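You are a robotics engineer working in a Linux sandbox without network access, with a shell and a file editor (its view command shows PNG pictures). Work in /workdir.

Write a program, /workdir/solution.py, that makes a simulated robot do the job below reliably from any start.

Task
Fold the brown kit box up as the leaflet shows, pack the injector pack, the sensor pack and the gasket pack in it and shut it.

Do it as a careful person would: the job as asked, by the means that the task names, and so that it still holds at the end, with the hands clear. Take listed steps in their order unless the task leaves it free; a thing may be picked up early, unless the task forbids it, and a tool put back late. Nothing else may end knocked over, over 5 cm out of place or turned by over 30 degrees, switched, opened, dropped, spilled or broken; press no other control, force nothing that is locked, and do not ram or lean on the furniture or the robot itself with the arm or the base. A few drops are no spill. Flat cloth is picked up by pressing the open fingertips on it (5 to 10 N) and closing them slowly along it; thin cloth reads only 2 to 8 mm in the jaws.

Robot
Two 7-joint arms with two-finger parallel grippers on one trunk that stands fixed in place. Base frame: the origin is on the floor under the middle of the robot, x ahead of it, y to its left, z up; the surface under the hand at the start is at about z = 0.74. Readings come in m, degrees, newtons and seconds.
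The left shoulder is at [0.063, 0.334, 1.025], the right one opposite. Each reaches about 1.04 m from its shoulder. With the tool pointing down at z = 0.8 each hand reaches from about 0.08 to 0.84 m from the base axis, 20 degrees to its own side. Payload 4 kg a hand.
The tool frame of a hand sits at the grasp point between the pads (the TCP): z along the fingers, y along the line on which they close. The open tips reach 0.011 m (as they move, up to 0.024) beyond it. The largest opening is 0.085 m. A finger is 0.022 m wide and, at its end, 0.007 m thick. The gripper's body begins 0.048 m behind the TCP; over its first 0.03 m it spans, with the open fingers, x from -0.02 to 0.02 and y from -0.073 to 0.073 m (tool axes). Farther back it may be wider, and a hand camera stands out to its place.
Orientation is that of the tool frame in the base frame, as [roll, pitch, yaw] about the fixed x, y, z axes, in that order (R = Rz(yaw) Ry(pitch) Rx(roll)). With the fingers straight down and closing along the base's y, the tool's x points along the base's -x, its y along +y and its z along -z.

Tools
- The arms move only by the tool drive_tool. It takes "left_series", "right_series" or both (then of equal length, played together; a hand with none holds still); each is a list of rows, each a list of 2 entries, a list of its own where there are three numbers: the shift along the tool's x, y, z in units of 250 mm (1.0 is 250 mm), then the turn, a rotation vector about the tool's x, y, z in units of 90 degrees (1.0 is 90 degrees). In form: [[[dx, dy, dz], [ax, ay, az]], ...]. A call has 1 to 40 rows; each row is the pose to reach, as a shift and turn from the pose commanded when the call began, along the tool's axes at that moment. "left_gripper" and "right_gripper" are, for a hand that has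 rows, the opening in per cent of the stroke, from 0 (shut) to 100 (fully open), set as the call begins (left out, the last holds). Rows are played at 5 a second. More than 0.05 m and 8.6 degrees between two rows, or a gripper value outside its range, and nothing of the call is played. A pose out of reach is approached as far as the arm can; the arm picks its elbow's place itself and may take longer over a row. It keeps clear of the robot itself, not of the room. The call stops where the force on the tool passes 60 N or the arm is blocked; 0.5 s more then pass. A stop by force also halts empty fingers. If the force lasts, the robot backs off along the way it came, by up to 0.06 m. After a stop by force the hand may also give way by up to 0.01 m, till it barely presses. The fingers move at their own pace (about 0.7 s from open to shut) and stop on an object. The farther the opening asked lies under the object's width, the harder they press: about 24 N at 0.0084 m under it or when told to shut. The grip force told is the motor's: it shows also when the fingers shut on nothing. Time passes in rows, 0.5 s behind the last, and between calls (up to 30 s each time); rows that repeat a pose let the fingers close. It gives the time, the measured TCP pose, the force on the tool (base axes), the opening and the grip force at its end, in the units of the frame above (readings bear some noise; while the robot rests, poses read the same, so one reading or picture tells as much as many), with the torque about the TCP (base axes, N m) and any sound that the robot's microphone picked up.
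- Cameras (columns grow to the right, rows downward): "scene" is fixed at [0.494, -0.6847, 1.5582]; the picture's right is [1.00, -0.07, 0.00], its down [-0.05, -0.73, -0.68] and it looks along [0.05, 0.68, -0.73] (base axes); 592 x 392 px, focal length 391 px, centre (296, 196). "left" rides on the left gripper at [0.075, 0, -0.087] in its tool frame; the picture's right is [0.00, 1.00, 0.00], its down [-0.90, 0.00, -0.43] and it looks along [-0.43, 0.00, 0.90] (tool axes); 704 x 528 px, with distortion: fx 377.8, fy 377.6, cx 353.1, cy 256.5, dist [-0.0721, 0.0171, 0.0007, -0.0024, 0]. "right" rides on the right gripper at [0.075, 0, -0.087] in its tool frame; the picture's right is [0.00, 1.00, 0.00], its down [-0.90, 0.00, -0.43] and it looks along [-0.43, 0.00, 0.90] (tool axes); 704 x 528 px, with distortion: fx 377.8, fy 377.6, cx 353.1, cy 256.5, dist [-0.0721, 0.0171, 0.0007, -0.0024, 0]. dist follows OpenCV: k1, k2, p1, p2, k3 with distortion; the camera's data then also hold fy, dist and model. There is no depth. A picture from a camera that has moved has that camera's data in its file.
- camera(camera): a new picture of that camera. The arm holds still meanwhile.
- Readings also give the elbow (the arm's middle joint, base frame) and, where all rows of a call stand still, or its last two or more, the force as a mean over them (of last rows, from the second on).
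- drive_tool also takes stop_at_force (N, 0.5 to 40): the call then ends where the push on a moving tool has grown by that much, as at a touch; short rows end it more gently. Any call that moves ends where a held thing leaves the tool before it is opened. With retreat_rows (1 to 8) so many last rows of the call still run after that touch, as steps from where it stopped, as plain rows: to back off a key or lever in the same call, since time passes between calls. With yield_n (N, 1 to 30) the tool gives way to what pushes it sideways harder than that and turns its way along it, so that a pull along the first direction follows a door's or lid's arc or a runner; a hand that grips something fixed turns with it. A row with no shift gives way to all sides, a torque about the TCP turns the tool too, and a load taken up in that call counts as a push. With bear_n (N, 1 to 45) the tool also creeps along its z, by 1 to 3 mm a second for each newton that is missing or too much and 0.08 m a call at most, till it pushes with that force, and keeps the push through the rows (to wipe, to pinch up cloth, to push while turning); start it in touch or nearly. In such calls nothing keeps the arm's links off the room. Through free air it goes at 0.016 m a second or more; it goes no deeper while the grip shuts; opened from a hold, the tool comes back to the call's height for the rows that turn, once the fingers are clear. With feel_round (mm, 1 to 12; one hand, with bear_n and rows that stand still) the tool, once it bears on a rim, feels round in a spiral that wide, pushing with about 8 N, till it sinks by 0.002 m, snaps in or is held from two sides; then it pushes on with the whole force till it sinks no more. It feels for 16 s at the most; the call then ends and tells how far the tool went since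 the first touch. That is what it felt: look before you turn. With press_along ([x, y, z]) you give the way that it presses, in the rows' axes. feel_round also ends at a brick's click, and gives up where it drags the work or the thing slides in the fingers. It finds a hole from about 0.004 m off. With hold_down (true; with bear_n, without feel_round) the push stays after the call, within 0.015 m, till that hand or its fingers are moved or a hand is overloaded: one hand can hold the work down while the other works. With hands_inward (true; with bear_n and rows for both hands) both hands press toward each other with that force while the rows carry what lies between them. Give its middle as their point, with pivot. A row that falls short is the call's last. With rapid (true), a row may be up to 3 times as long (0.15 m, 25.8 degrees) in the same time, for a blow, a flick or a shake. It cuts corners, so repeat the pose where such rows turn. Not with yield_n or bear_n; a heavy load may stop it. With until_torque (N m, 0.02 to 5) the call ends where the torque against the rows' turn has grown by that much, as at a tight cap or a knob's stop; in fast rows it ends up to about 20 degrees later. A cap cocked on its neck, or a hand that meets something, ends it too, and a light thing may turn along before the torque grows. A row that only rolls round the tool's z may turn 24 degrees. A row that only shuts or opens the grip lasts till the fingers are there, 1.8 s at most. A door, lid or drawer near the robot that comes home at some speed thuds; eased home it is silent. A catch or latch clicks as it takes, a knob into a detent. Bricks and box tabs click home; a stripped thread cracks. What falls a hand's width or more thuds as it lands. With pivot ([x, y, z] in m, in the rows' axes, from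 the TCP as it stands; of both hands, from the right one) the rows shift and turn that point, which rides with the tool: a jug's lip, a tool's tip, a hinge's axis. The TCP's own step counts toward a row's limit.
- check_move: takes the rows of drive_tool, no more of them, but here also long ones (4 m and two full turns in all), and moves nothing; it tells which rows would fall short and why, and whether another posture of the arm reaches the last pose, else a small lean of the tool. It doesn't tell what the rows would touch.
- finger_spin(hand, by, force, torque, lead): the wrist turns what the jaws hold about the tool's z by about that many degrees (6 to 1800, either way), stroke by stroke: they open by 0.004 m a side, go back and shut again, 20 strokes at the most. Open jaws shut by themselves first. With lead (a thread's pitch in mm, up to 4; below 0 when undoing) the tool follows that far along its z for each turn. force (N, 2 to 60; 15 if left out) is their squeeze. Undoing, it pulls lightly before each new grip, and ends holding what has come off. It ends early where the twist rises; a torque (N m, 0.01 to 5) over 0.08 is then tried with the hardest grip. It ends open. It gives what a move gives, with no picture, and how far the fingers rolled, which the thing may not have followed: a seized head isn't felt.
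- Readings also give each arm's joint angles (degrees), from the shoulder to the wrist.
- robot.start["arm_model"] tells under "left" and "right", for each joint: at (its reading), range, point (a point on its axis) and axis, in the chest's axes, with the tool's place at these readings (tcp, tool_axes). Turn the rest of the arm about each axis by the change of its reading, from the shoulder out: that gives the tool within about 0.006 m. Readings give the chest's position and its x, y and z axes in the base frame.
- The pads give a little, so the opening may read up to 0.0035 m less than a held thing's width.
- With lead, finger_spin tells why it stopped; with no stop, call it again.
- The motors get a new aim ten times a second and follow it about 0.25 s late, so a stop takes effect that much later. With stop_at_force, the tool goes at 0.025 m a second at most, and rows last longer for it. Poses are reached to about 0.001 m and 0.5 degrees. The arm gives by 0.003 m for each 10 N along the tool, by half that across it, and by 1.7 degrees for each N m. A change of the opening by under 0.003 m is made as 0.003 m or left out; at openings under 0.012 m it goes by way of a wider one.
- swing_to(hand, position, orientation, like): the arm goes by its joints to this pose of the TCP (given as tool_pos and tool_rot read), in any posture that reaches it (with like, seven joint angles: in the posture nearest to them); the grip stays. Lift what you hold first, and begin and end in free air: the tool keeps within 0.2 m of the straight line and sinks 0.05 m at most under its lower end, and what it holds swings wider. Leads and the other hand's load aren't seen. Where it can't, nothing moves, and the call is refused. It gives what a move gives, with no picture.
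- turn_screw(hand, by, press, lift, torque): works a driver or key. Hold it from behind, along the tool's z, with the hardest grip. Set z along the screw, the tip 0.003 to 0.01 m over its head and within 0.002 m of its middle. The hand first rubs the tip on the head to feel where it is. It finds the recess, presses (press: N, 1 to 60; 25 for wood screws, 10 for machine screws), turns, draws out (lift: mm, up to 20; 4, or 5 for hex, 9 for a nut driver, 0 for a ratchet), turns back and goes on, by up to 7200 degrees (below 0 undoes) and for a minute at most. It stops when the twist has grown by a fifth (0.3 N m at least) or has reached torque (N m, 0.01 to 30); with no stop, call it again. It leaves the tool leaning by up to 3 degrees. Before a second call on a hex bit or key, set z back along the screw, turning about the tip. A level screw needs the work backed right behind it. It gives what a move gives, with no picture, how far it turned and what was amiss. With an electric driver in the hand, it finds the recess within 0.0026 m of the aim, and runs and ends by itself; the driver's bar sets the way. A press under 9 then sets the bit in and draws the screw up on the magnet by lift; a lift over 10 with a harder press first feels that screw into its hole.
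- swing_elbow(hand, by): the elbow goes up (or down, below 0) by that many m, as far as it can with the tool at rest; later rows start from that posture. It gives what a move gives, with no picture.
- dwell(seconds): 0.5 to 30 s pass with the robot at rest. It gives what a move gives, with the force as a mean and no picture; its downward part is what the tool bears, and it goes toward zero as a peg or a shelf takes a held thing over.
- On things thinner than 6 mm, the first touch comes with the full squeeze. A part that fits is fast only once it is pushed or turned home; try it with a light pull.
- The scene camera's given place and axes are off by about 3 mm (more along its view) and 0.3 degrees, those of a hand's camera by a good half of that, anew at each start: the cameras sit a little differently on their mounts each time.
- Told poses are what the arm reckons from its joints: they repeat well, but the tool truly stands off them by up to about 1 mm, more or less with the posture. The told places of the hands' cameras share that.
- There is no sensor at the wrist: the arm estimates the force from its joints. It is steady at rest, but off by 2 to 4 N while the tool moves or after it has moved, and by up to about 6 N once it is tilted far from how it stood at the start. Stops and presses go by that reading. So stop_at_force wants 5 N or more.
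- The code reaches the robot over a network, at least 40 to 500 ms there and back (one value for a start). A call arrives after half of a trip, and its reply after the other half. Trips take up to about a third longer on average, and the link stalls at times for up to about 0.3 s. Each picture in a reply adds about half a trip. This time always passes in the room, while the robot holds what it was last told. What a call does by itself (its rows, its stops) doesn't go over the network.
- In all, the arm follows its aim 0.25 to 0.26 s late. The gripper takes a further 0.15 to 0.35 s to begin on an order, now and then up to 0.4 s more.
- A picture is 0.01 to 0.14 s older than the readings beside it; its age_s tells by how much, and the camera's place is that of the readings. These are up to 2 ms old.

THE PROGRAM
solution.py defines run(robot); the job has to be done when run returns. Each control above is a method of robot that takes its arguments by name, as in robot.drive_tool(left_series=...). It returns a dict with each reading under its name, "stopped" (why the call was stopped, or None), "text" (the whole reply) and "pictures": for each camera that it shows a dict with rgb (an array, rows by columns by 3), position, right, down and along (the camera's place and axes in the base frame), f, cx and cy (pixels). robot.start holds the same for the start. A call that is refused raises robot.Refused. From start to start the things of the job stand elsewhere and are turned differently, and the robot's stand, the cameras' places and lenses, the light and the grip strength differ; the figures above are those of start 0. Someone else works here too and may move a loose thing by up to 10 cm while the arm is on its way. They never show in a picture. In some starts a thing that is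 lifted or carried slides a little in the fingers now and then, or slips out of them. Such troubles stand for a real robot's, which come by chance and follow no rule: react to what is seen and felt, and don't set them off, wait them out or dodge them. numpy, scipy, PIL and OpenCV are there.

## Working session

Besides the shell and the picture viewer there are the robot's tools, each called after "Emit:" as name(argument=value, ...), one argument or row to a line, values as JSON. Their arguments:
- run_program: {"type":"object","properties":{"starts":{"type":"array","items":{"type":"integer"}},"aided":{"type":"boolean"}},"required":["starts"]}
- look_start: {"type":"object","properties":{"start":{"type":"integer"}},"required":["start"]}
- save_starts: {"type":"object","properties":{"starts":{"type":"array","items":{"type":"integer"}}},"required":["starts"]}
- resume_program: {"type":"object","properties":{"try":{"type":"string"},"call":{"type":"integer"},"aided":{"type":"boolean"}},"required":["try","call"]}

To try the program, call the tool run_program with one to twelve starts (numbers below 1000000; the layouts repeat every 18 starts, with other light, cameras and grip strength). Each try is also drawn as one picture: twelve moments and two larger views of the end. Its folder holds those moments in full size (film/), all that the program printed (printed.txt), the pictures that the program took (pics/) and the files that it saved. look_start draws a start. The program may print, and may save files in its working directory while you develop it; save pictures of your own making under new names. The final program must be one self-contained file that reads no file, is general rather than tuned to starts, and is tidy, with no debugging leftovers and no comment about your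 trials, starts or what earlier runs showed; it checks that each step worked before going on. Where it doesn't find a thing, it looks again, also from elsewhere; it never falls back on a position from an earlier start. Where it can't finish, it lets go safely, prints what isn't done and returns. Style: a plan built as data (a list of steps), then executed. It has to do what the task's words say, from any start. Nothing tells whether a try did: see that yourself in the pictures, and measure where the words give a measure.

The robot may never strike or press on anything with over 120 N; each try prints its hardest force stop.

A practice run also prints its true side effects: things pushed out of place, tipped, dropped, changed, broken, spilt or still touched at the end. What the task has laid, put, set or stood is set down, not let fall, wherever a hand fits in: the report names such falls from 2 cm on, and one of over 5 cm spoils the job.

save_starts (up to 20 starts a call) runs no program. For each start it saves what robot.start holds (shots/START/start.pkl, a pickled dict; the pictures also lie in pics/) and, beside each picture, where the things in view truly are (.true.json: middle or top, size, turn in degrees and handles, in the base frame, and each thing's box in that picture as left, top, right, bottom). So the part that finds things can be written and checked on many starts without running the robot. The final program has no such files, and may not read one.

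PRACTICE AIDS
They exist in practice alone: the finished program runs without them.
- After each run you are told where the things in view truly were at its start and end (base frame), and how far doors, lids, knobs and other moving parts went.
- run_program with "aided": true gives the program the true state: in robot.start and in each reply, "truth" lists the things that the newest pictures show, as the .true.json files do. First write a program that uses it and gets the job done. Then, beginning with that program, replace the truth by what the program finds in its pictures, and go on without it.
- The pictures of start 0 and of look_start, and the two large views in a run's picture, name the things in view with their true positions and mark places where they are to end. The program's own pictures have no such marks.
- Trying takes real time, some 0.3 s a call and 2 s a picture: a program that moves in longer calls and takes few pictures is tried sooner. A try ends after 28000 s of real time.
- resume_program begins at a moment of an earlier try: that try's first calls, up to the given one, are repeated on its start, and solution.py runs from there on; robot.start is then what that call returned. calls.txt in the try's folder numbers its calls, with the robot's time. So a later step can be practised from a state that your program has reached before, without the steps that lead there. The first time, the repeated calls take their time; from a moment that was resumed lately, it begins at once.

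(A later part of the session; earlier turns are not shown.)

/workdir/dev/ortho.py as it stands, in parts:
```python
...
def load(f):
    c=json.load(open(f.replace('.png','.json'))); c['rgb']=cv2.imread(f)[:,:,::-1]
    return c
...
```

Emit:
resume_program(
  try="030_start10",
  call=113,
  aided=true,
)

```text
start 10: the program ran to its end; ended at 430 s after 104 calls; force stops 0; side effects: none; picture: runs/033_start10/film.png
truly, at the start (base frame, m): brown kit box middle [0.569, 0.06, 0.741], turned -177.0 degrees; injector pack middle [0.703, 0.377, 0.753], turned 29.0 degrees; brown kit box inside top [0.569, 0.058, 0.743], turned -177.0 degrees; sensor pack middle [0.554, 0.41, 0.753], turned -2.0 degrees; gasket pack middle [0.678, -0.412, 0.75], turned -141.0 degrees; brown kit box inner wall middle [0.56, 0.232, 0.741], turned to -0.0 degrees (shut 90.0, open 0.0); brown kit box wall top middle [0.562, 0.203, 0.741], turned to -0.0 degrees (shut 90.0, open 0.0); brown kit box front wall middle [0.563, 0.173, 0.741], turned to -0.0 degrees (shut 90.0, open 0.0); brown kit box right front ear middle [0.435, 0.166, 0.741], turned to -0.0 degrees (shut 90.0, open 0.0); brown kit box right lid wing middle [0.462, -0.17, 0.741], turned to 0.0 degrees (shut 90.0, open 0.0); brown kit box right back ear middle [0.446, -0.059, 0.741], turned to 0.0 degrees (shut 90.0, open 0.0); brown kit box left front ear middle [0.691, 0.179, 0.741], turned to -0.0 degrees (shut 90.0, open 0.0); brown kit box lid middle [0.58, -0.161, 0.741], turned to 0.0 degrees (shut 90.0, open 0.0); brown kit box back wall middle [0.574, -0.053, 0.741], turned to -0.0 degrees (shut 90.0, open 0.0); brown kit box lid flap middle [0.585, -0.264, 0.741], turned to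 0.0 degrees (shut 90.0, open 0.0); brown kit box right side middle [0.441, 0.054, 0.741], turned to 0.0 degrees (shut 90.0, open 0.0)
truly, at the end (base frame, m): brown kit box middle [0.502, 0.067, 0.741], turned 180.0 degrees; brown kit box inside top [0.502, 0.066, 0.743], turned 180.0 degrees; brown kit box wall top middle [0.502, 0.151, 0.795], turned to 89.9 degrees (shut 90.0, open 0.0); brown kit box front wall middle [0.502, 0.154, 0.768], turned to 89.5 degrees (shut 90.0, open 0.0); brown kit box inner wall middle [0.502, 0.147, 0.768], turned to 89.3 degrees (shut 90.0, open 0.0); brown kit box lid flap middle [0.502, 0.142, 0.766], turned to 85.2 degrees (shut 90.0, open 0.0); brown kit box left front ear middle [0.574, 0.151, 0.768], turned to 89.6 degrees (shut 90.0, open 0.0); brown kit box lid middle [0.502, 0.06, 0.791], turned to 94.5 degrees (shut 90.0, open 0.0); brown kit box back wall middle [0.502, -0.02, 0.768], turned to 87.8 degrees (shut 90.0, open 0.0); brown kit box left back ear middle [0.574, -0.016, 0.768], turned to 89.5 degrees (shut 90.0, open 0.0); brown kit box left lid wing middle [0.597, 0.063, 0.771], turned to 95.5 degrees (shut 90.0, open 0.0); brown kit box left side middle [0.604, 0.067, 0.768], turned to 89.8 degrees (shut 90.0, open 0.0); brown kit box right lid wing middle [0.406, 0.063, 0.77], turned to 93.2 degrees (shut 90.0, open 0.0); brown kit box right side middle [0.4, 0.068, 0.768], turned to 89.8 degrees (shut 90.0, open 0.0); kit box leaflet middle [0.911, -0.009, 0.873], turned -75.0 degrees
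truly, parts that move: brown kit box inner wall turns from 90 (shut) to 0 (open) degrees: -0 at the start, -0 to 89.4 on the way, 89.3 at the end; brown kit box wall top turns from 90 (shut) to 0 (open) degrees: -0 at the start, -0 to 91.3 on the way, 89.9 at the end; brown kit box front wall turns from 90 (shut) to 0 (open) degrees: -0 at the start, -0 to 89.6 on the way, 89.5 at the end; brown kit box right front ear turns from 90 (shut) to 0 (open) degrees: -0 at the start, -0 to -0 on the way, -0 at the end; brown kit box right lid wing turns from 90 (shut) to 0 (open) degrees: 0 at the start, 0 to 93.4 on the way, 93.2 at the end; brown kit box right back ear turns from 90 (shut) to 0 (open) degrees: 0 at the start, 0 to 90.1 on the way, 89.5 at the end; brown kit box left front ear turns from 90 (shut) to 0 (open) degrees: -0 at the start, -0 to 89.6 on the way, 89.6 at the end; brown kit box lid turns from 90 (shut) to 0 (open) degrees: 0 at the start, -2.1 to 94.6 on the way, 94.5 at the end
[ 0. -1.] 0.3 tilt 0 l[ 0  1 -1] r[1 0 2]
51.2 12.3
up     t=362 BW=14 LBE=87 LLW=96 LF=56 RLW=93 box [ 0. -1.] 0.3 tilt 0 l[ 1  1 -2] r[ 2 -1  1]
51.2 13.0 [1.6, -1.0, 1.4]
down   t=367 BW=14 LBE=87 LLW=96 LF=56 RBE=87 RLW=93 box [ 0. -1.] 0.3 tilt 0 l[1 2 0] r[0 0 2]
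left   t=369 BW=14 LBE=87 LLW=96 LF=56 RBE=87 RLW=93 box [ 0. -1.] 0.3 tilt 0
[46.  8. 13.] 180.0
look   t=373 LBE=87 LLW=96 LF=56 RBE=87 RLW=93 box [ 0. -1.] 0.0 tilt 0
STEP 19
set    t=378 LBE=87 LLW=96 LF=56 RLW=93 box [0. 0.] 0.3 tilt 0 l[ 0  1 -1] r[ 1 -1  0]
70     t=382 BW=66 LBE=88 LLW=96 L=7 LF=56 RBE=88 RLW=93 box [-1.  2.] 0.0 tilt 0 l[ 0  3 -1] r[ 0 -2 -2]
90     t=383 BW=86 LBE=89 LLW=96 L=6 LF=56 RBE=89 RLW=93 box [0. 1.] 0.0 tilt 0 l[ 0  3 -1] r[ 0 -2 -2]
lid    t=385 BW=90 LBE=90 LLW=96 L=11 LF=56 RBE=90 RLW=93 box [0. 3.] 0.0 tilt 0 l[ 0  4 -1] r[-2 -5  2]
lid    t=386 BW=90 LBE=90 LLW=96 L=32 RBE=90 RLW=93 box [0. 3.] 0.0 tilt 0 l[0 4 0] r[-1 -5  4]
lid    t=388 BW=90 LBE=90 LLW=96 L=54 LF=56 RBE=90 RLW=93 box [0. 3.] 0.0 tilt 0 l[ 0  4 -1] r[-1 -2  6]
lags {'right': array([-2.1,  0.4, -3.6])}
lags {'right': array([-1.9,  0.1, -3.2])}
lid    t=390 BW=90 LBE=90 LLW=96 L=66 LF=56 RBE=90 RLW=93 box [0. 3.] 0.0 tilt 0 l[ 0  4 -1] r[ 3 -2 11]
STEP 20
flap   t=392 BW=90 LBE=90 LLW=96 L=71 LF=56 RBE=90 RLW=93 box [0. 3.] 0.0 tilt 0 l[0 3 0] r[ 3 -1  8]
back   t=393 BW=90 LBE=90 LLW=96 L=66 LF=56 RBE=90 RLW=93 box [0. 3.] 0.0 tilt 0 l[0 3 0] r[ 0 -1  0]
push   t=396 BW=88 LBE=90 LLW=96 L=69 LF=106 RBE=90 RLW=93 box [0. 1.] 0.0 tilt 0 l[0 7 0] r[ 0 -8  0]
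lags {'left': array([0.1, 0.7, 0.2]), 'right': array([-1.7,  0.8,  0.3])}
lags {'left': array([-0.1,  0.3,  0.2]), 'right': array([-0.8, -0.1,  0.3])}
firm   t=397 BW=88 LBE=90 LLW=96 L=69 LF=107 RBE=90 RLW=93 box [0. 2.] 0.0 tilt 0 l[0 6 0] r[ 2 -7 -1]
in     t=399 BW=88 LBE=90 LLW=96 L=81 LF=109 RBE=90 RLW=93 box [-1.  2.] 0.0 tilt 0 l[1 5 0] r[ 1 -6  0]
off    t=400 BW=87 LBE=89 LLW=96 L=82 LF=92 RBE=89 RLW=93 box [-1.  2.] 0.0 tilt 0 l[0 2 0] r[ 1  0 -3]
shut   t=404 BW=88 LBE=90 LLW=96 L=94 LF=85 RBE=90 RLW=93 box [-1.  2.] 0.0 tilt 0 l[1 2 0] r[ 1  0 -3]
shut   t=404 BW=88 LBE=90 LLW=96 L=95 LF=85 RBE=90 RLW=93 box [-1.  2.] 0.0 tilt 0 l[-1  3  8] r[ 0  0 -3]
left   t=410 BW=88 LBE=90 LLW=96 L=94 LF=85 RBE=90 RLW=93 box [-1.  2.] 0.0 tilt 0
wait   t=425 BW=88 LBE=90 LLW=96 L=94 LF=85 RBE=90 RLW=93 box [-1.  2.] 0.0 tilt 0 l[ 0  0 -2] r[0 0 0]
look   t=430 BW=88 LBE=90 LLW=96 L=94 LF=85 RBE=90 RLW=93 box [-1.  2.] -0.3 tilt 0
```

```bash
cd /workdir; cat runs/033_start10/printed.txt | cut -c1-200 | head -40
```

```text
look   t=272 LBE=87 LLW=96 RBE=87 box [0. 0.] 0.0 tilt 0
STEP 13
set    t=280 LBE=87 RBE=87 RLW=93 box [0. 0.] 0.0 tilt 0 l[-3  6 22] r[ 2 -1  2]
folded t=283 BW=50 LBE=87 L=4 RBE=87 RLW=93 box [ 2. -1.] 0.8 tilt 0 l[-1  4 21] r[-3  1 -2]
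left   t=285 BW=13 LBE=87 L=-1 RBE=87 RLW=93 box [1. 0.] 0.8 tilt 0
look   t=289 LBE=87 LLW=96 L=-1 LF=56 RBE=87 RLW=93 box [1. 0.] 1.0 tilt 0
STEP 14
held   t=294 BW=13 LBE=87 LLW=96 L=-1 RBE=87 box [0. 1.] -0.4 tilt 0 l[-1  2 -1] r[-2  0  1]
left   t=298 BW=13 LBE=87 L=-2 RBE=87 RLW=93 box [0. 1.] -0.5 tilt 0
STEP 15
set    t=303 LLW=96 L=-2 LF=56 RBE=87 RLW=93 box [0. 1.] -0.3 tilt 0 l[0 2 1] r[ 1 -1 -1]
70     t=306 BW=32 LBE=87 LLW=96 L=4 RBE=87 RLW=93 box [-1. -7.] -1.0 tilt 23 l[ 1  2 -2] r[1 0 0]
90     t=308 BW=30 LBE=87 LLW=96 L=3 RBE=87 box [ 1. -9.] 0.5 tilt 37 l[ 0  2 -1] r[ 0  0 -2]
lags {'right': array([-1.2,  1. ,  0.5])}
lags {'right': array([ 0. , -0.2, -0.9])}
firm   t=309 BW=30 LBE=87 LLW=96 L=3 RBE=87 box [ 0. -9.] 0.0 tilt 38 l[ 0  2 -1] r[ 1 -2 -2]
left   t=316 LBE=87 LLW=96 LF=56 RLW=93 box [  1. -14.] 0.3 tilt 0
look   t=320 BW=14 LBE=87 LLW=96 LF=56 RBE=87 RLW=93 box [  1. -14.] 0.0 tilt 0
STEP 16
{'name': 'injector pack', 'centre': [0.703, 0.377, 0.753], 'size': [0.09, 0.04, 0.027], 'yaw': 29.0, 'tilt': 0, 'foot_top_z': [0.74, 0.767]}
held   t=327 BW=14 LLW=96 LF=56 RBE=87 RLW=93 box [0. 0.] 0.0 tilt 0 l[0 0 0] r[0 1 2]
39.199999999999996 13.7
up     t=329 BW=14 LLW=96 LF=56 RBE=87 RLW=93 box [0. 0.] 0.0 tilt 0 l[1 0 0] r[0 1 1]
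39.199999999999996 12.9 [0.8, -0.5, -0.4]
down   t=333 BW=14 LBE=87 LF=56 RBE=87 box [0. 0.] 0.3 tilt 0 l[-1  1  1] r[0 1 0]
left   t=335 BW=14 LBE=87 LF=56 RBE=87 box [ 0. -1.] 0.3 tilt 0
[-22. -49.  16.] 0.0
STEP 17
{'name': 'sensor pack', 'centre': [0.554, 0.41, 0.753], 'size': [0.065, 0.048, 0.026], 'yaw': -2.0, 'tilt': 0, 'foot_top_z': [0.74, 0.766]}
held   t=343 BW=14 LBE=87 LLW=96 LF=56 RBE=87 RLW=93 box [ 0. -1.] 0.0 tilt 0 l[-2  0  3] r[0 1 0]
47.199999999999996 13.7
up     t=345 BW=14 LBE=87 LLW=96 LF=56 RBE=87 RLW=93 box [ 0. -1.] 0.0 tilt 0 l[ 1 -1  0] r[0 0 0]
47.199999999999996 13.0 [1.4, -0.8, -0.1]
down   t=349 BW=14 LBE=87 LF=56 RBE=87 box [ 0. -1.] 0.3 tilt 0 l[-1  2  5] r[1 0 1]
left   t=352 BW=14 LBE=87 LF=56 RBE=87 box [ 0. -1.] 0.3 tilt 0
[-41.  18.  16.] -1.0
STEP 18
{'name': 'gasket pack', 'centre': [0.678, -0.412, 0.75], 'size': [0.075, 0.052, 0.02], 'yaw': -141.0, 'tilt': 0, 'foot_top_z': [0.74, 0.76]}
held   t=359 BW=14 LBE=87 LLW=96 LF=56 RLW=93 box [ 0. -1.] 0.3 tilt 0 l[ 0  1 -1] r[1 0 2]
51.2 12.3
```

View /workdir/runs/033_start10/film.png

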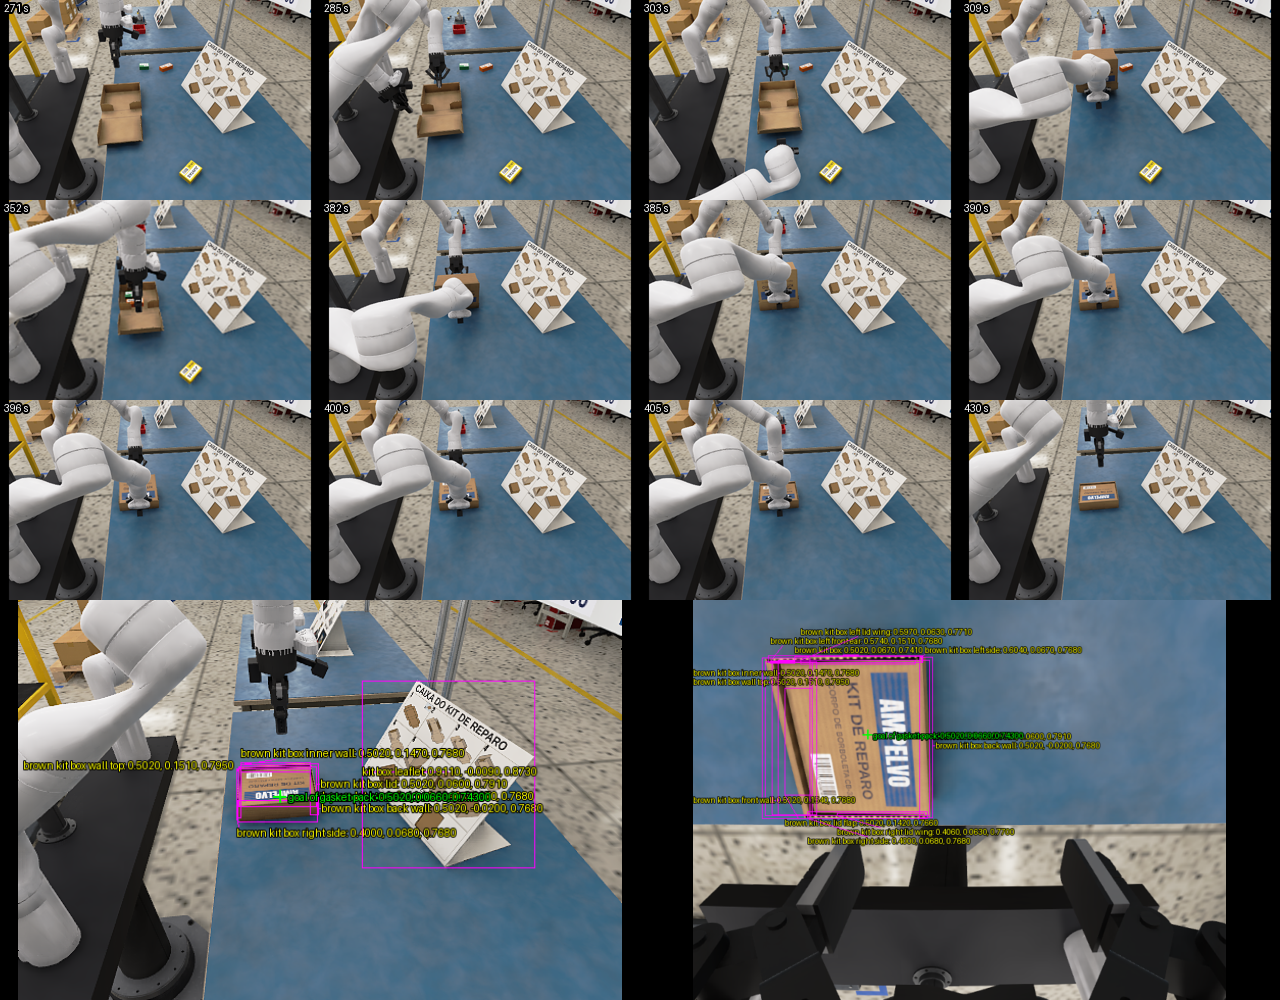

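```bash
cd /workdir; ls runs/033_start10/pics | tail -30 | tr '\n' ' '; python3 - <<'E'
import pickle
S=pickle.load(open('/workdir/runs/033_start10/shots.pkl','rb'))
for t in S[-1]['truth']: print(t)
E
```

```text
226_scene.json 226_scene.png 228_scene.json 228_scene.png 231_scene.json 231_scene.png 233_scene.json 233_scene.png 235_scene.json 235_scene.png 237_scene.json 237_scene.png 239_scene.json 239_scene.png 241_scene.json 241_scene.png 243_scene.json 243_scene.png 245_scene.json 245_scene.png 247_scene.json 247_scene.png 250_scene.json 250_scene.png 252_scene.json 252_scene.png 254_left.json 254_left.png 255_right.json 255_right.png {'name': 'brown kit box', 'centre': [0.502, 0.067, 0.741], 'size': [0.203, 0.173, 0.003], 'yaw': 180.0, 'tilt': 0, 'foot_top_z': [0.74, 0.743]}
{'name': 'brown kit box inside', 'top': [0.502, 0.066, 0.743], 'size': [0.176, 0.136], 'yaw': 180.0}
{'name': 'brown kit box wall top', 'centre': [0.502, 0.151, 0.795], 'moves': 'turns', 'axis': [1.0, 0.0, 0.0], 'pivot': [0.502, 0.154, 0.794], 'now': 89.9, 'shut_open': [90.0, 0.0]}
{'name': 'brown kit box front wall', 'centre': [0.502, 0.154, 0.768], 'moves': 'turns', 'axis': [1.0, 0.0, 0.0], 'pivot': [0.502, 0.154, 0.741], 'now': 89.5, 'shut_open': [90.0, 0.0]}
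{'name': 'brown kit box inner wall', 'centre': [0.502, 0.147, 0.768], 'handles': [[0.502, 0.147, 0.75]], 'moves': 'turns', 'axis': [1.0, 0.0, 0.0], 'pivot': [0.502, 0.148, 0.795], 'now': 89.3, 'shut_open': [90.0, 0.0]}
{'name': 'brown kit box lid flap', 'centre': [0.502, 0.142, 0.766], 'handles': [[0.502, 0.143, 0.751]], 'moves': 'turns', 'axis': [-1.0, 0.0, 0.0], 'pivot': [0.502, 0.142, 0.788], 'now': 85.2, 'shut_open': [90.0, 0.0]}
{'name': 'brown kit box left front ear', 'centre': [0.574, 0.151, 0.768], 'handles': [[0.552, 0.151, 0.758]], 'moves': 'turns', 'axis': [0.0, 0.0, 1.0], 'pivot': [0.604, 0.15, 0.769], 'now': 89.6, 'shut_open': [90.0, 0.0]}
{'name': 'brown kit box lid', 'centre': [0.502, 0.06, 0.791], 'moves': 'turns', 'axis': [-1.0, 0.0, 0.0], 'pivot': [0.502, -0.021, 0.794], 'now': 94.5, 'shut_open': [90.0, 0.0]}
{'name': 'brown kit box back wall', 'centre': [0.502, -0.02, 0.768], 'moves': 'turns', 'axis': [-1.0, 0.0, 0.0], 'pivot': [0.502, -0.019, 0.741], 'now': 87.8, 'shut_open': [90.0, 0.0]}
{'name': 'brown kit box left back ear', 'centre': [0.574, -0.016, 0.768], 'handles': [[0.551, -0.016, 0.758]], 'moves': 'turns', 'axis': [0.0, 0.0, -1.0], 'pivot': [0.603, -0.016, 0.769], 'now': 89.5, 'shut_open': [90.0, 0.0]}
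{'name': 'brown kit box left lid wing', 'centre': [0.597, 0.063, 0.771], 'handles': [[0.595, 0.074, 0.754]], 'moves': 'turns', 'axis': [0.0, 1.0, -0.04], 'pivot': [0.599, 0.06, 0.791], 'now': 95.5, 'shut_open': [90.0, 0.0]}
{'name': 'brown kit box left side', 'centre': [0.604, 0.067, 0.768], 'moves': 'turns', 'axis': [0.0, -1.0, 0.0], 'pivot': [0.604, 0.067, 0.741], 'now': 89.8, 'shut_open': [90.0, 0.0]}
{'name': 'brown kit box right lid wing', 'centre': [0.406, 0.063, 0.77], 'handles': [[0.407, 0.075, 0.754]], 'moves': 'turns', 'axis': [0.0, -1.0, 0.04], 'pivot': [0.405, 0.061, 0.791], 'now': 93.2, 'shut_open': [90.0, 0.0]}
{'name': 'brown kit box right side', 'centre': [0.4, 0.068, 0.768], 'moves': 'turns', 'axis': [0.0, 1.0, 0.0], 'pivot': [0.401, 0.068, 0.741], 'now': 89.8, 'shut_open': [90.0, 0.0]}
{'name': 'kit box leaflet', 'centre': [0.911, -0.009, 0.873], 'size': [0.42, 0.193, 0.265], 'yaw': -75.0, 'tilt': 0, 'foot_top_z': [0.74, 1.005]}
```

```bash
cd /workdir; for r in 016 017 018 019; do echo == $r; cut -c1-170 runs/${r}_*/printed.txt | grep -v "^lag" | head -60; done
```

```text
== 016
left [-4.5, 22.0, -6.1, 83.3, 2.2, 74.7, -2.0] 8.7
right [9.9, 22.8, 0.2, 81.9, 0.0, 75.3, -9.9] 17.1
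look   t=19  box [0. 0.] 0.0 tilt 0
look   t=29  box [12. -6.] 1.0 tilt 0
set    t=33  box [-0.  0.] -0.4 tilt 0 l[-5  5 27] r[ 2  2 -1]
folded t=37 RS=131 box [ 2. -0.] 0.4 tilt 0 l[-4  4 26] r[-1  0  4]
left   t=46 RS=76 box [ 2. -0.] 0.1 tilt 0
look   t=49 RS=76 box [ 2. -0.] 0.0 tilt 0
set    t=54 RS=76 box [0. 0.] 0.4 tilt 0 l[-2  6 23] r[2 0 2]
folded t=59 RLW=146 RS=76 box [ 5.  -0.1] 1.5 tilt 0 l[ 4  4 19] r[0 0 9]
left   t=65 RLW=82 RS=76 box [1. 1.] 0.7 tilt 0
look   t=68 RLW=82 RS=76 box [1. 1.] 1.0 tilt 0
look   t=78 RLW=82 RS=76 box [11.  0.] 0.0 tilt 0
set    t=86 LS=39 RLW=82 RS=70 box [-2.  1.] 1.4 tilt 1 l[ 8  2 -2] r[-2 -2 21]
folded t=90 LS=131 RS=70 box [-3.  2.] 1.7 tilt 0 l[3 1 3] r[-2 -2 20]
  ! stopped in row 3 (right hand): the held thing left the tool; the commanded pose is now the measured one
left   t=98 LS=76 RLW=82 RS=70 box [-3.  1.] 1.7 tilt 0
look   t=101 LS=76 RLW=82 box [-3.  1.] 2.0 tilt 0
set    t=110 LLW=48 LS=76 RLW=82 RS=70 box [ 3.  -1.1] -1.2 tilt 0 l[-3  1 23] r[ 6 -2  2]
folded t=113 LLW=160 LS=76 RLW=82 RS=70 box [ 3.  -1.1] -1.2 tilt 0 l[-3  1 22] r[3 0 4]
  ! stopped in row 3 (left hand): the held thing left the tool; the commanded pose is now the measured one
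left   t=118 LLW=90 LS=76 RLW=82 RS=70 box [ 3.  -0.1] -1.2 tilt 0
look   t=122 LLW=90 LS=76 RLW=82 box [ 3.  -0.1] -1.0 tilt 0
== 017
look   t=130 LLW=90 LS=76 RLW=82 box [-2.  0.] 0.0 tilt 0
set    t=135 LLW=90 LS=76 RLW=82 RS=70 box [0. 0.] -0.3 tilt 0 l[-4  5 19] r[ 2 -2  0]
folded t=141 LLW=90 LS=76 LF=172 RLW=82 RS=70 box [0. 0.] 0.3 tilt 0 l[-2  5 18] r[ 1 -4  6]
left   t=146 LLW=90 LS=76 LF=97 RLW=82 RS=70 box [0. 0.] 0.0 tilt 0
look   t=150 LLW=90 LS=76 LF=97 RLW=82 box [0. 0.] 0.0 tilt 0
  ! left hand out of reach, approached as far as the arm can: row 12 (row 12: joint 4 at its end (1 is at the shoulder); short by 0.006 m and 2.0 degrees)
over   t=155 LLW=90 LS=76 LF=97 RS=70 box [0. 0.] 0.0 tilt 0 l[ 1  1 -1] r[1 0 5]
  ! left_mean force: [1.09, 1.09, -0.73]
  ! right_mean force: [0.43, -0.15, 4.13]
folded t=161 LLW=90 LS=76 RS=70 box [0. 0.] 0.0 tilt 0 l[0 1 0] r[-1  0  0]
left   t=168 LLW=90 LS=76 RS=70 box [0. 0.] 0.0 tilt 0
look   t=171 LLW=90 LS=76 LF=97 RLW=82 box [0. 0.] 0.0 tilt 0
over   t=176 LS=76 LF=97 RLW=82 RS=70 box [0. 0.] 0.0 tilt 0 l[ 0  1 -1] r[ 1 -2  0]
  ! left_mean force: [-0.45, 0.7, -1.09]
  ! right_mean force: [0.76, -1.76, 0.23]
folded t=182 LS=76 RLW=82 RS=70 box [0. 0.] 0.0 tilt 0 l[ 1  1 -2] r[ 2 -2  0]
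left   t=189 LS=76 RLW=82 RS=70 box [0. 0.] 0.0 tilt 0
look   t=192 LLW=90 LS=76 LF=97 RLW=82 box [0. 0.] 0.0 tilt 0
set    t=197 LS=76 RS=70 box [0. 0.] 0.0 tilt 0 l[1 4 0] r[-1 -1 -1]
folded t=202 LS=76 RS=70 box [0. 0.] 0.0 tilt 0 l[ 0  3 -1] r[ 0 -1 -1]
left   t=208 LS=76 RS=70 box [0. 0.] 0.0 tilt 0
look   t=213 LLW=90 LS=76 LF=97 RLW=82 box [0. 0.] 0.0 tilt 0
set    t=219 LS=76 RS=70 box [0. 0.] 0.0 tilt 0 l[1 2 0] r[1 0 0]
folded t=222 LS=76 RS=70 box [0. 0.] 0.0 tilt 0 l[2 2 0] r[1 1 0]
left   t=227 LS=76 RS=70 box [0. 0.] 0.0 tilt 0
look   t=231 LLW=90 LS=76 LF=97 RLW=82 box [0. 0.] 0.0 tilt 0
== 018
left [-3.9, 22.1, -5.4, 83.0, 1.9, 75.0, -1.5] 8.7
right [9.7, 22.9, 0.1, 81.7, -0.1, 75.5, -9.4] 17.1
look   t=19  box [0. 0.] 0.0 tilt 0
== step 0
look   t=29  box [ 9. -6.] 1.0 tilt 0
== step 1
set    t=33  box [ 0. -0.] 0.1 tilt 0 l[-5  4 20] r[2 1 0]
folded t=37 RBE=-10 RFE=-10 RS=140 box [ 5.  -0.1] 1.3 tilt 0 l[ 0  2 19] r[-8 -2 11]
firm   t=38 RBE=-22 RFE=-22 RS=145 box [ 5.  -0.1] 1.3 tilt 0 l[ 0  2 19] r[-11  -4  14]
firm   t=39 RBE=-30 RFE=-30 RS=148 box [ 6.  -0.1] 1.5 tilt 0 l[ 1  2 19] r[-11  -4  14]
left   t=47 RBE=-25 RFE=-25 RS=89 box [4.  0.9] 1.8 tilt 0
look   t=50 RBE=-25 RFE=-25 RS=89 box [4.  0.9] 2.0 tilt 0
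== step 2
set    t=56 RBE=-25 RS=89 box [ 1.  -0.1] -0.5 tilt 0 l[-2  5 14] r[1 2 1]
folded t=61 RBE=-25 RFE=-25 RS=89 box [ 6.  -0.3] 1.5 tilt 0 l[ 4  2 11] r[ 2 -1  1]
firm   t=61 RBE=-25 RFE=-25 RS=89 box [ 6.  -0.3] 1.5 tilt 0 l[ 4  3 11] r[ 2 -1  2]
left   t=69 RBE=-25 RFE=-25 RS=89 box [ 3.  -0.2] 1.2 tilt 0
look   t=72 RBE=-25 RFE=-25 RS=89 box [ 3.  -0.2] 1.0 tilt 0
== step 3
look   t=82 RBE=-25 RFE=-25 RS=89 box [8.5 3.7] 1.0 tilt 0
== step 4
set    t=90 LS=36 RBE=-25 RFE=-25 RS=78 box [-2.  1.] 1.0 tilt 0 l[11  2  0] r[-4 -1 26]
folded t=94 LBE=-7 LFE=-7 LS=139 RBE=-25 RFE=-25 RS=78 box [-2.  1.] 1.0 tilt 0 l[ 7  3 10] r[-4 -1 26]
firm   t=94 LBE=-19 LFE=-19 LS=144 RBE=-25 RFE=-25 RS=78 box [-2.  1.] 1.0 tilt 0 l[11  4 14] r[-4 -1 27]
firm   t=95 LBE=-32 LFE=-32 LS=148 RBE=-25 RFE=-25 RS=78 box [-2.  1.] 1.0 tilt 0 l[13  6 17] r[-4 -1 26]
firm   t=96 LBE=-49 LFE=-45 LS=152 RBE=-25 RFE=-25 RS=78 box [-2.  1.] 1.0 tilt 0 l[14  8 15] r[-4 -1 27]
  ! stopped in row 10 (right hand): the held thing left the tool; the commanded pose is now the measured one
left   t=105 LBE=-26 LFE=-23 LS=90 RBE=-25 RFE=-25 RS=78 box [-2.  0.] 0.7 tilt 0
look   t=109 LBE=-26 LFE=-23 LS=90 RBE=-25 RFE=-25 RS=78 box [-2.  0.] 0.7 tilt 0
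== step 5
set    t=118 LBE=-26 LLW=47 LS=90 RBE=-25 RFE=-25 RS=78 box [ 3.9 -2.1] -1.4 tilt 0 l[-4  2 18] r[ 5 -2  0]
folded t=122 LBE=-26 LLW=172 LS=90 RBE=-25 RFE=-25 RS=78 box [ 3.9 -2.1] -1.4 tilt 0 l[-3  1 17] r[3 0 5]
firm   t=123 LBE=-26 LLW=172 LS=90 RBE=-25 RFE=-25 RS=78 box [ 3.9 -2.1] -1.4 tilt 0 l[-3  1 18] r[3 0 8]
  ! stopped in row 10 (left hand): the held thing left the tool; the commanded pose is now the measured one
left   t=131 LBE=-26 LLW=101 LS=90 RBE=-25 RFE=-25 RS=78 box [ 4.  -0.1] -1.4 tilt 0
look   t=135 LBE=-26 LFE=-23 LLW=101 LS=90 RFE=-25 RS=78 box [ 4.  -0.1] -1.4 tilt 0
== step 6
set    t=141 LBE=-26 LFE=-23 LLW=101 LS=90 RBE=-25 RS=78 box [-0. -1.] 0.0 tilt 0 l[-3  7 16] r[ 0 -1  0]
folded t=146 LBE=-26 LFE=-23 LLW=101 LS=89 LF=172 RBE=-25 RS=78 box [ 1. -0.] 0.3 tilt 0 l[-1  6 15] r[ 0 -4  8]
left   t=156 LBE=-26 LFE=-23 LLW=101 LS=89 LF=102 RBE=-25 RS=78 box [0. 0.] 0.3 tilt 0
look   t=160 LBE=-26 LFE=-23 LLW=101 LS=89 LF=102 RFE=-25 box [0. 0.] 0.7 tilt 0
== step 7
over   t=165 LBE=-15 LLW=101 LS=73 LF=102 RFE=-24 RS=59 box [2. 1.] -1.0 tilt 0 l[-11   4  12] r[ 7 -4 16]
folded t=171 LBE=-8 LFE=-12 LLW=101 LS=65 RFE=-26 RS=72 box [-42.9   3.7] 15.9 tilt 0 l[0 2 0] r[1 0 3]
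left   t=178 LBE=-13 LFE=-14 LLW=101 LS=71 RFE=-26 RS=72 box [-42.9   3.7] 16.2 tilt 0
look   t=182 LBE=-13 LFE=-14 LLW=101 LS=71 LF=102 RBE=-25 box [-42.9   3.7] 16.0 tilt 0
== step 8
over   t=186 LFE=-7 LS=58 LF=102 RBE=-25 RS=72 box [-13.   12.3] -6.5 tilt 0 l[ 5  0 12] r[-1  0  1]
folded t=192 LBE=-13 LFE=-12 LS=63 RBE=-25 RFE=-20 RS=72 box [-37.8  -7.3] -12.8 tilt 1 l[1 1 1] r[ 1 -1  0]
  ! heard: thud
left   t=199  box [-111.8  130.4] -181.0 tilt 124
  ! heard: thud
look   t=202  box [-130.7  253.3] -191.0 tilt 154
== step 9
  ! right hand out of reach, approached as far as the arm can: row 5 (row 5: the arm would meet the other arm; short by 0.026 m and 5.0 degrees)
Traceback (most recent call last):
== 019
left [-4.1, 22.2, -6.0, 83.1, 2.5, 75.0, -2.3] 8.7
right [9.7, 22.9, 0.1, 81.7, -0.2, 75.5, -9.4] 17.1
look   t=19  box [0. 0.] 0.0 tilt 0
== step 0
look   t=29  box [15. -3.] -2.0 tilt 0
== step 1
set    t=37 LS=42 box [-1.  1.] 1.4 tilt 0 l[ 8  2 -2] r[-5  0 24]
folded t=40 LBE=-5 LFE=-5 LS=138 box [-1.  1.] 1.4 tilt 0 l[8 0 6] r[-5  0 24]
firm   t=41 LBE=-17 LFE=-17 LS=143 box [-1.  1.] 1.4 tilt 0 l[10  0 12] r[-5  0 24]
firm   t=42 LBE=-27 LFE=-27 LS=147 box [-1.  1.] 1.4 tilt 0 l[ 9  0 14] r[-5  0 24]
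firm   t=43 LBE=-36 LFE=-36 LS=149 box [-1.  1.] 1.4 tilt 0 l[ 8 -1 14] r[-5  0 24]
  ! stopped in row 10 (right hand): the held thing left the tool; the commanded pose is now the measured one
left   t=52 LBE=-25 LFE=-23 LS=89 box [-0.  0.] 1.4 tilt 0
look   t=56 LBE=-25 LFE=-23 LS=89 box [-0.  0.] 1.0 tilt 0
== step 2
set    t=64 LBE=-25 LLW=46 LS=89 box [ 2. -1.] -1.0 tilt 0 l[-4  2 23] r[ 6  0 -1]
folded t=68 LBE=-25 LLW=168 LS=89 box [ 2. -1.] -1.0 tilt 0 l[-3  1 22] r[4 0 2]
  ! stopped in row 10 (left hand): the held thing left the tool; the commanded pose is now the measured one
left   t=75 LBE=-25 LLW=96 LS=89 box [ 3.  -0.9] -1.0 tilt 0
look   t=79 LBE=-25 LFE=-23 LLW=96 LS=89 box [ 3.  -0.9] -1.0 tilt 0
== step 3
look   t=88 LBE=-25 LFE=-23 LLW=96 LS=89 box [-1.  1.] 0.0 tilt 0
== step 4
set    t=92 LBE=-25 LFE=-23 LS=89 box [0. 0.] 0.5 tilt 0 l[-3  4 19] r[ 2  0 -1]
folded t=97 LFE=-23 LS=89 RBE=-8 RFE=-8 RS=140 box [3. 0.] 1.4 tilt 0 l[ 0  3 18] r[-8  0  8]
firm   t=98 LFE=-23 LS=89 RBE=-20 RFE=-20 RS=144 box [3. 0.] 1.4 tilt 0 l[ 1  3 18] r[-10  -1  12]
firm   t=98 LFE=-23 LS=89 RBE=-29 RFE=-29 RS=148 box [3. 0.] 1.4 tilt 0 l[ 1  3 18] r[-10  -1  13]
left   t=106 LBE=-25 LFE=-23 LS=89 RBE=-26 RFE=-26 RS=89 box [3. 0.] 1.4 tilt 0
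look   t=110 LBE=-25 LFE=-23 LLW=96 LS=89 RBE=-26 RFE=-26 box [3. 0.] 1.0 tilt 0
== step 5
set    t=115 LBE=-25 LFE=-23 LLW=96 LS=89 RBE=-26 RS=89 box [ 0. -0.] 0.4 tilt 0 l[-4  3 11] r[1 1 0]
folded t=120 LBE=-25 LFE=-23 LLW=96 LS=89 RBE=-26 RLW=163 RS=89 box [ 1. -1.] 1.8 tilt 0 l[ 1  0 11] r[1 1 5]
left   t=126 LBE=-25 LFE=-23 LLW=96 LS=89 RBE=-26 RLW=94 RS=89 box [-2.  0.] 1.5 tilt 0
look   t=130 LBE=-25 LFE=-23 LLW=96 LS=89 RBE=-26 RFE=-26 RLW=94 box [-2.  0.] 1.0 tilt 0
== step 6
over   t=135 LBE=-25 LFE=-23 LLW=96 LS=89 RFE=-26 RS=89 box [-0.  0.] 0.5 tilt 0 l[-1  0  1] r[ 1 -1  0]
shut   t=136 LBE=-20 LLW=96 LS=89 RBE=-26 RFE=-20 RS=89 box [-0.  0.] -0.3 tilt 0 l[-1  0  0] r[ 2 -1  1]
gaps 2.8 2.8
folded t=142 LBE=152 LFE=-23 LLW=96 LS=88 RBE=-26 RFE=152 RS=88 box [1. 1.] -1.4 tilt 0 l[ 4  3 -2] r[-2 -5  2]
left   t=150 LBE=88 LFE=-23 LLW=96 LS=88 RFE=87 RS=88 box [-0.  0.] -0.3 tilt 0
look   t=153 LBE=88 LFE=-23 LLW=96 LS=88 RFE=87 RLW=93 box [-0.  0.] 0.0 tilt 0
== step 7
over   t=158 LBE=88 LFE=-23 LS=88 RBE=-26 RLW=93 RS=88 box [-0.  0.] -0.3 tilt 0 l[ 0  3 -1] r[-1 -1  0]
shut   t=160 LBE=87 LFE=-20 LS=89 RBE=-20 RLW=93 RS=89 box [0. 1.] -0.0 tilt 0 l[ 1  3 -1] r[-2 -2  0]
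gaps 3.2 3.2
folded t=165 LBE=87 LFE=153 LS=88 RBE=152 RFE=87 RLW=93 RS=88 box [1. 1.] 1.7 tilt 0 l[-4  1  1] r[ 5 -3  1]
left   t=173 LBE=87 LFE=88 LS=89 RBE=87 RFE=87 RLW=93 RS=89 box [-1.  0.] -0.0 tilt 0
look   t=176 LBE=87 LFE=88 LLW=96 LS=89 RBE=87 RFE=87 RLW=93 box [-1.  0.] 0.0 tilt 0
== step 8
look   t=185 LBE=87 LFE=88 LLW=96 LS=89 RBE=87 RFE=87 RLW=93 box [ 1. -2.] 0.0 tilt 0
== step 9
set    t=191 LBE=87 LFE=88 LLW=96 LS=89 RBE=87 RFE=87 RLW=93 RS=89 box [ 0. -1.] 0.3 tilt 0 l[-3  6 18] r[ 0  0 -2]
folded t=196 LBE=87 LFE=88 LLW=96 LS=89 LF=172 RBE=87 RFE=87 RLW=93 RS=89 box [ 0. -1.] 0.6 tilt 0 l[-2  6 17] r[ 0 -4  8]
left   t=206 LBE=87 LFE=88 LLW=96 LS=89 LF=102 RBE=87 RFE=87 RLW=93 RS=89 box [0. 0.] 0.6 tilt 0
look   t=210 LBE=87 LFE=88 LLW=96 LS=89 RBE=87 RFE=87 RLW=93 box [0. 0.] 1.0 tilt 0
== step 10
set    t=216 LBE=87 LFE=88 LS=89 RBE=87 RFE=87 RS=89 box [0. 0.] -0.5 tilt 0 l[ 0  0 -1] r[-3 -5 23]
folded t=220 IW=10 LBE=87 LFE=88 LS=89 RBE=87 RFE=87 RS=89 WT=124 box [0. 0.] -0.5 tilt 0 l[0 3 4] r[-3 -5 23]
left   t=226 IW=1 LBE=87 LFE=88 LS=89 RBE=87 RFE=87 RS=89 WT=70 box [0. 0.] -0.4 tilt 0
look   t=231 IW=1 LBE=87 LFE=88 LLW=96 LS=89 RBE=87 RFE=87 WT=70 box [0. 0.] 0.0 tilt 0
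```

```bash
cd /workdir; python3 - <<'E'
import cv2,numpy as np,glob
im=[cv2.resize(cv2.imread(f'shots/{i}/pics/'+sorted(f for f in __import__('os').listdir(f'shots/{i}/pics') if f.endswith('scene.png'))[0]),(296,196),interpolation=cv2.INTER_AREA) for i in range(18)]
im+= [im[0]*0]*2
cv2.imwrite('/tmp/v.png',np.vstack([np.hstack(im[i:i+5]) for i in range(0,20,5)]))
import pickle
S=pickle.load(open('runs/019_start10/shots.pkl','rb')); print(len(S), {k:(v if k not in('rgb','truth') else '') for k,v in S[0].items()})
im=[cv2.imdecode(S[i]['rgb'],1) for i in (10,11,16,17)]
cv2.imwrite('/tmp/v2.png',np.vstack([np.hstack(im[:2]),np.hstack(im[2:])]))
E
```

```text
24 {'position': array([0.6579, 0.1535, 1.1226]), 'right': array([ 4.760e-02, -9.989e-01, -6.000e-04]), 'down': array([-0.9027, -0.0433,  0.4281]), 'along': array([-0.4276, -0.0198, -0.9037]), 'f': 377.8, 'cx': 353.1, 'cy': 256.5, 'fy': 377.6, 'dist': array([-0.0721,  0.0171,  0.0007, -0.0024,  0.    ]), 'model': 'radial', 'age_s': 0.049, 'rgb': '', 'truth': '', 'hand': 'left', 'gap': 85.2}
```

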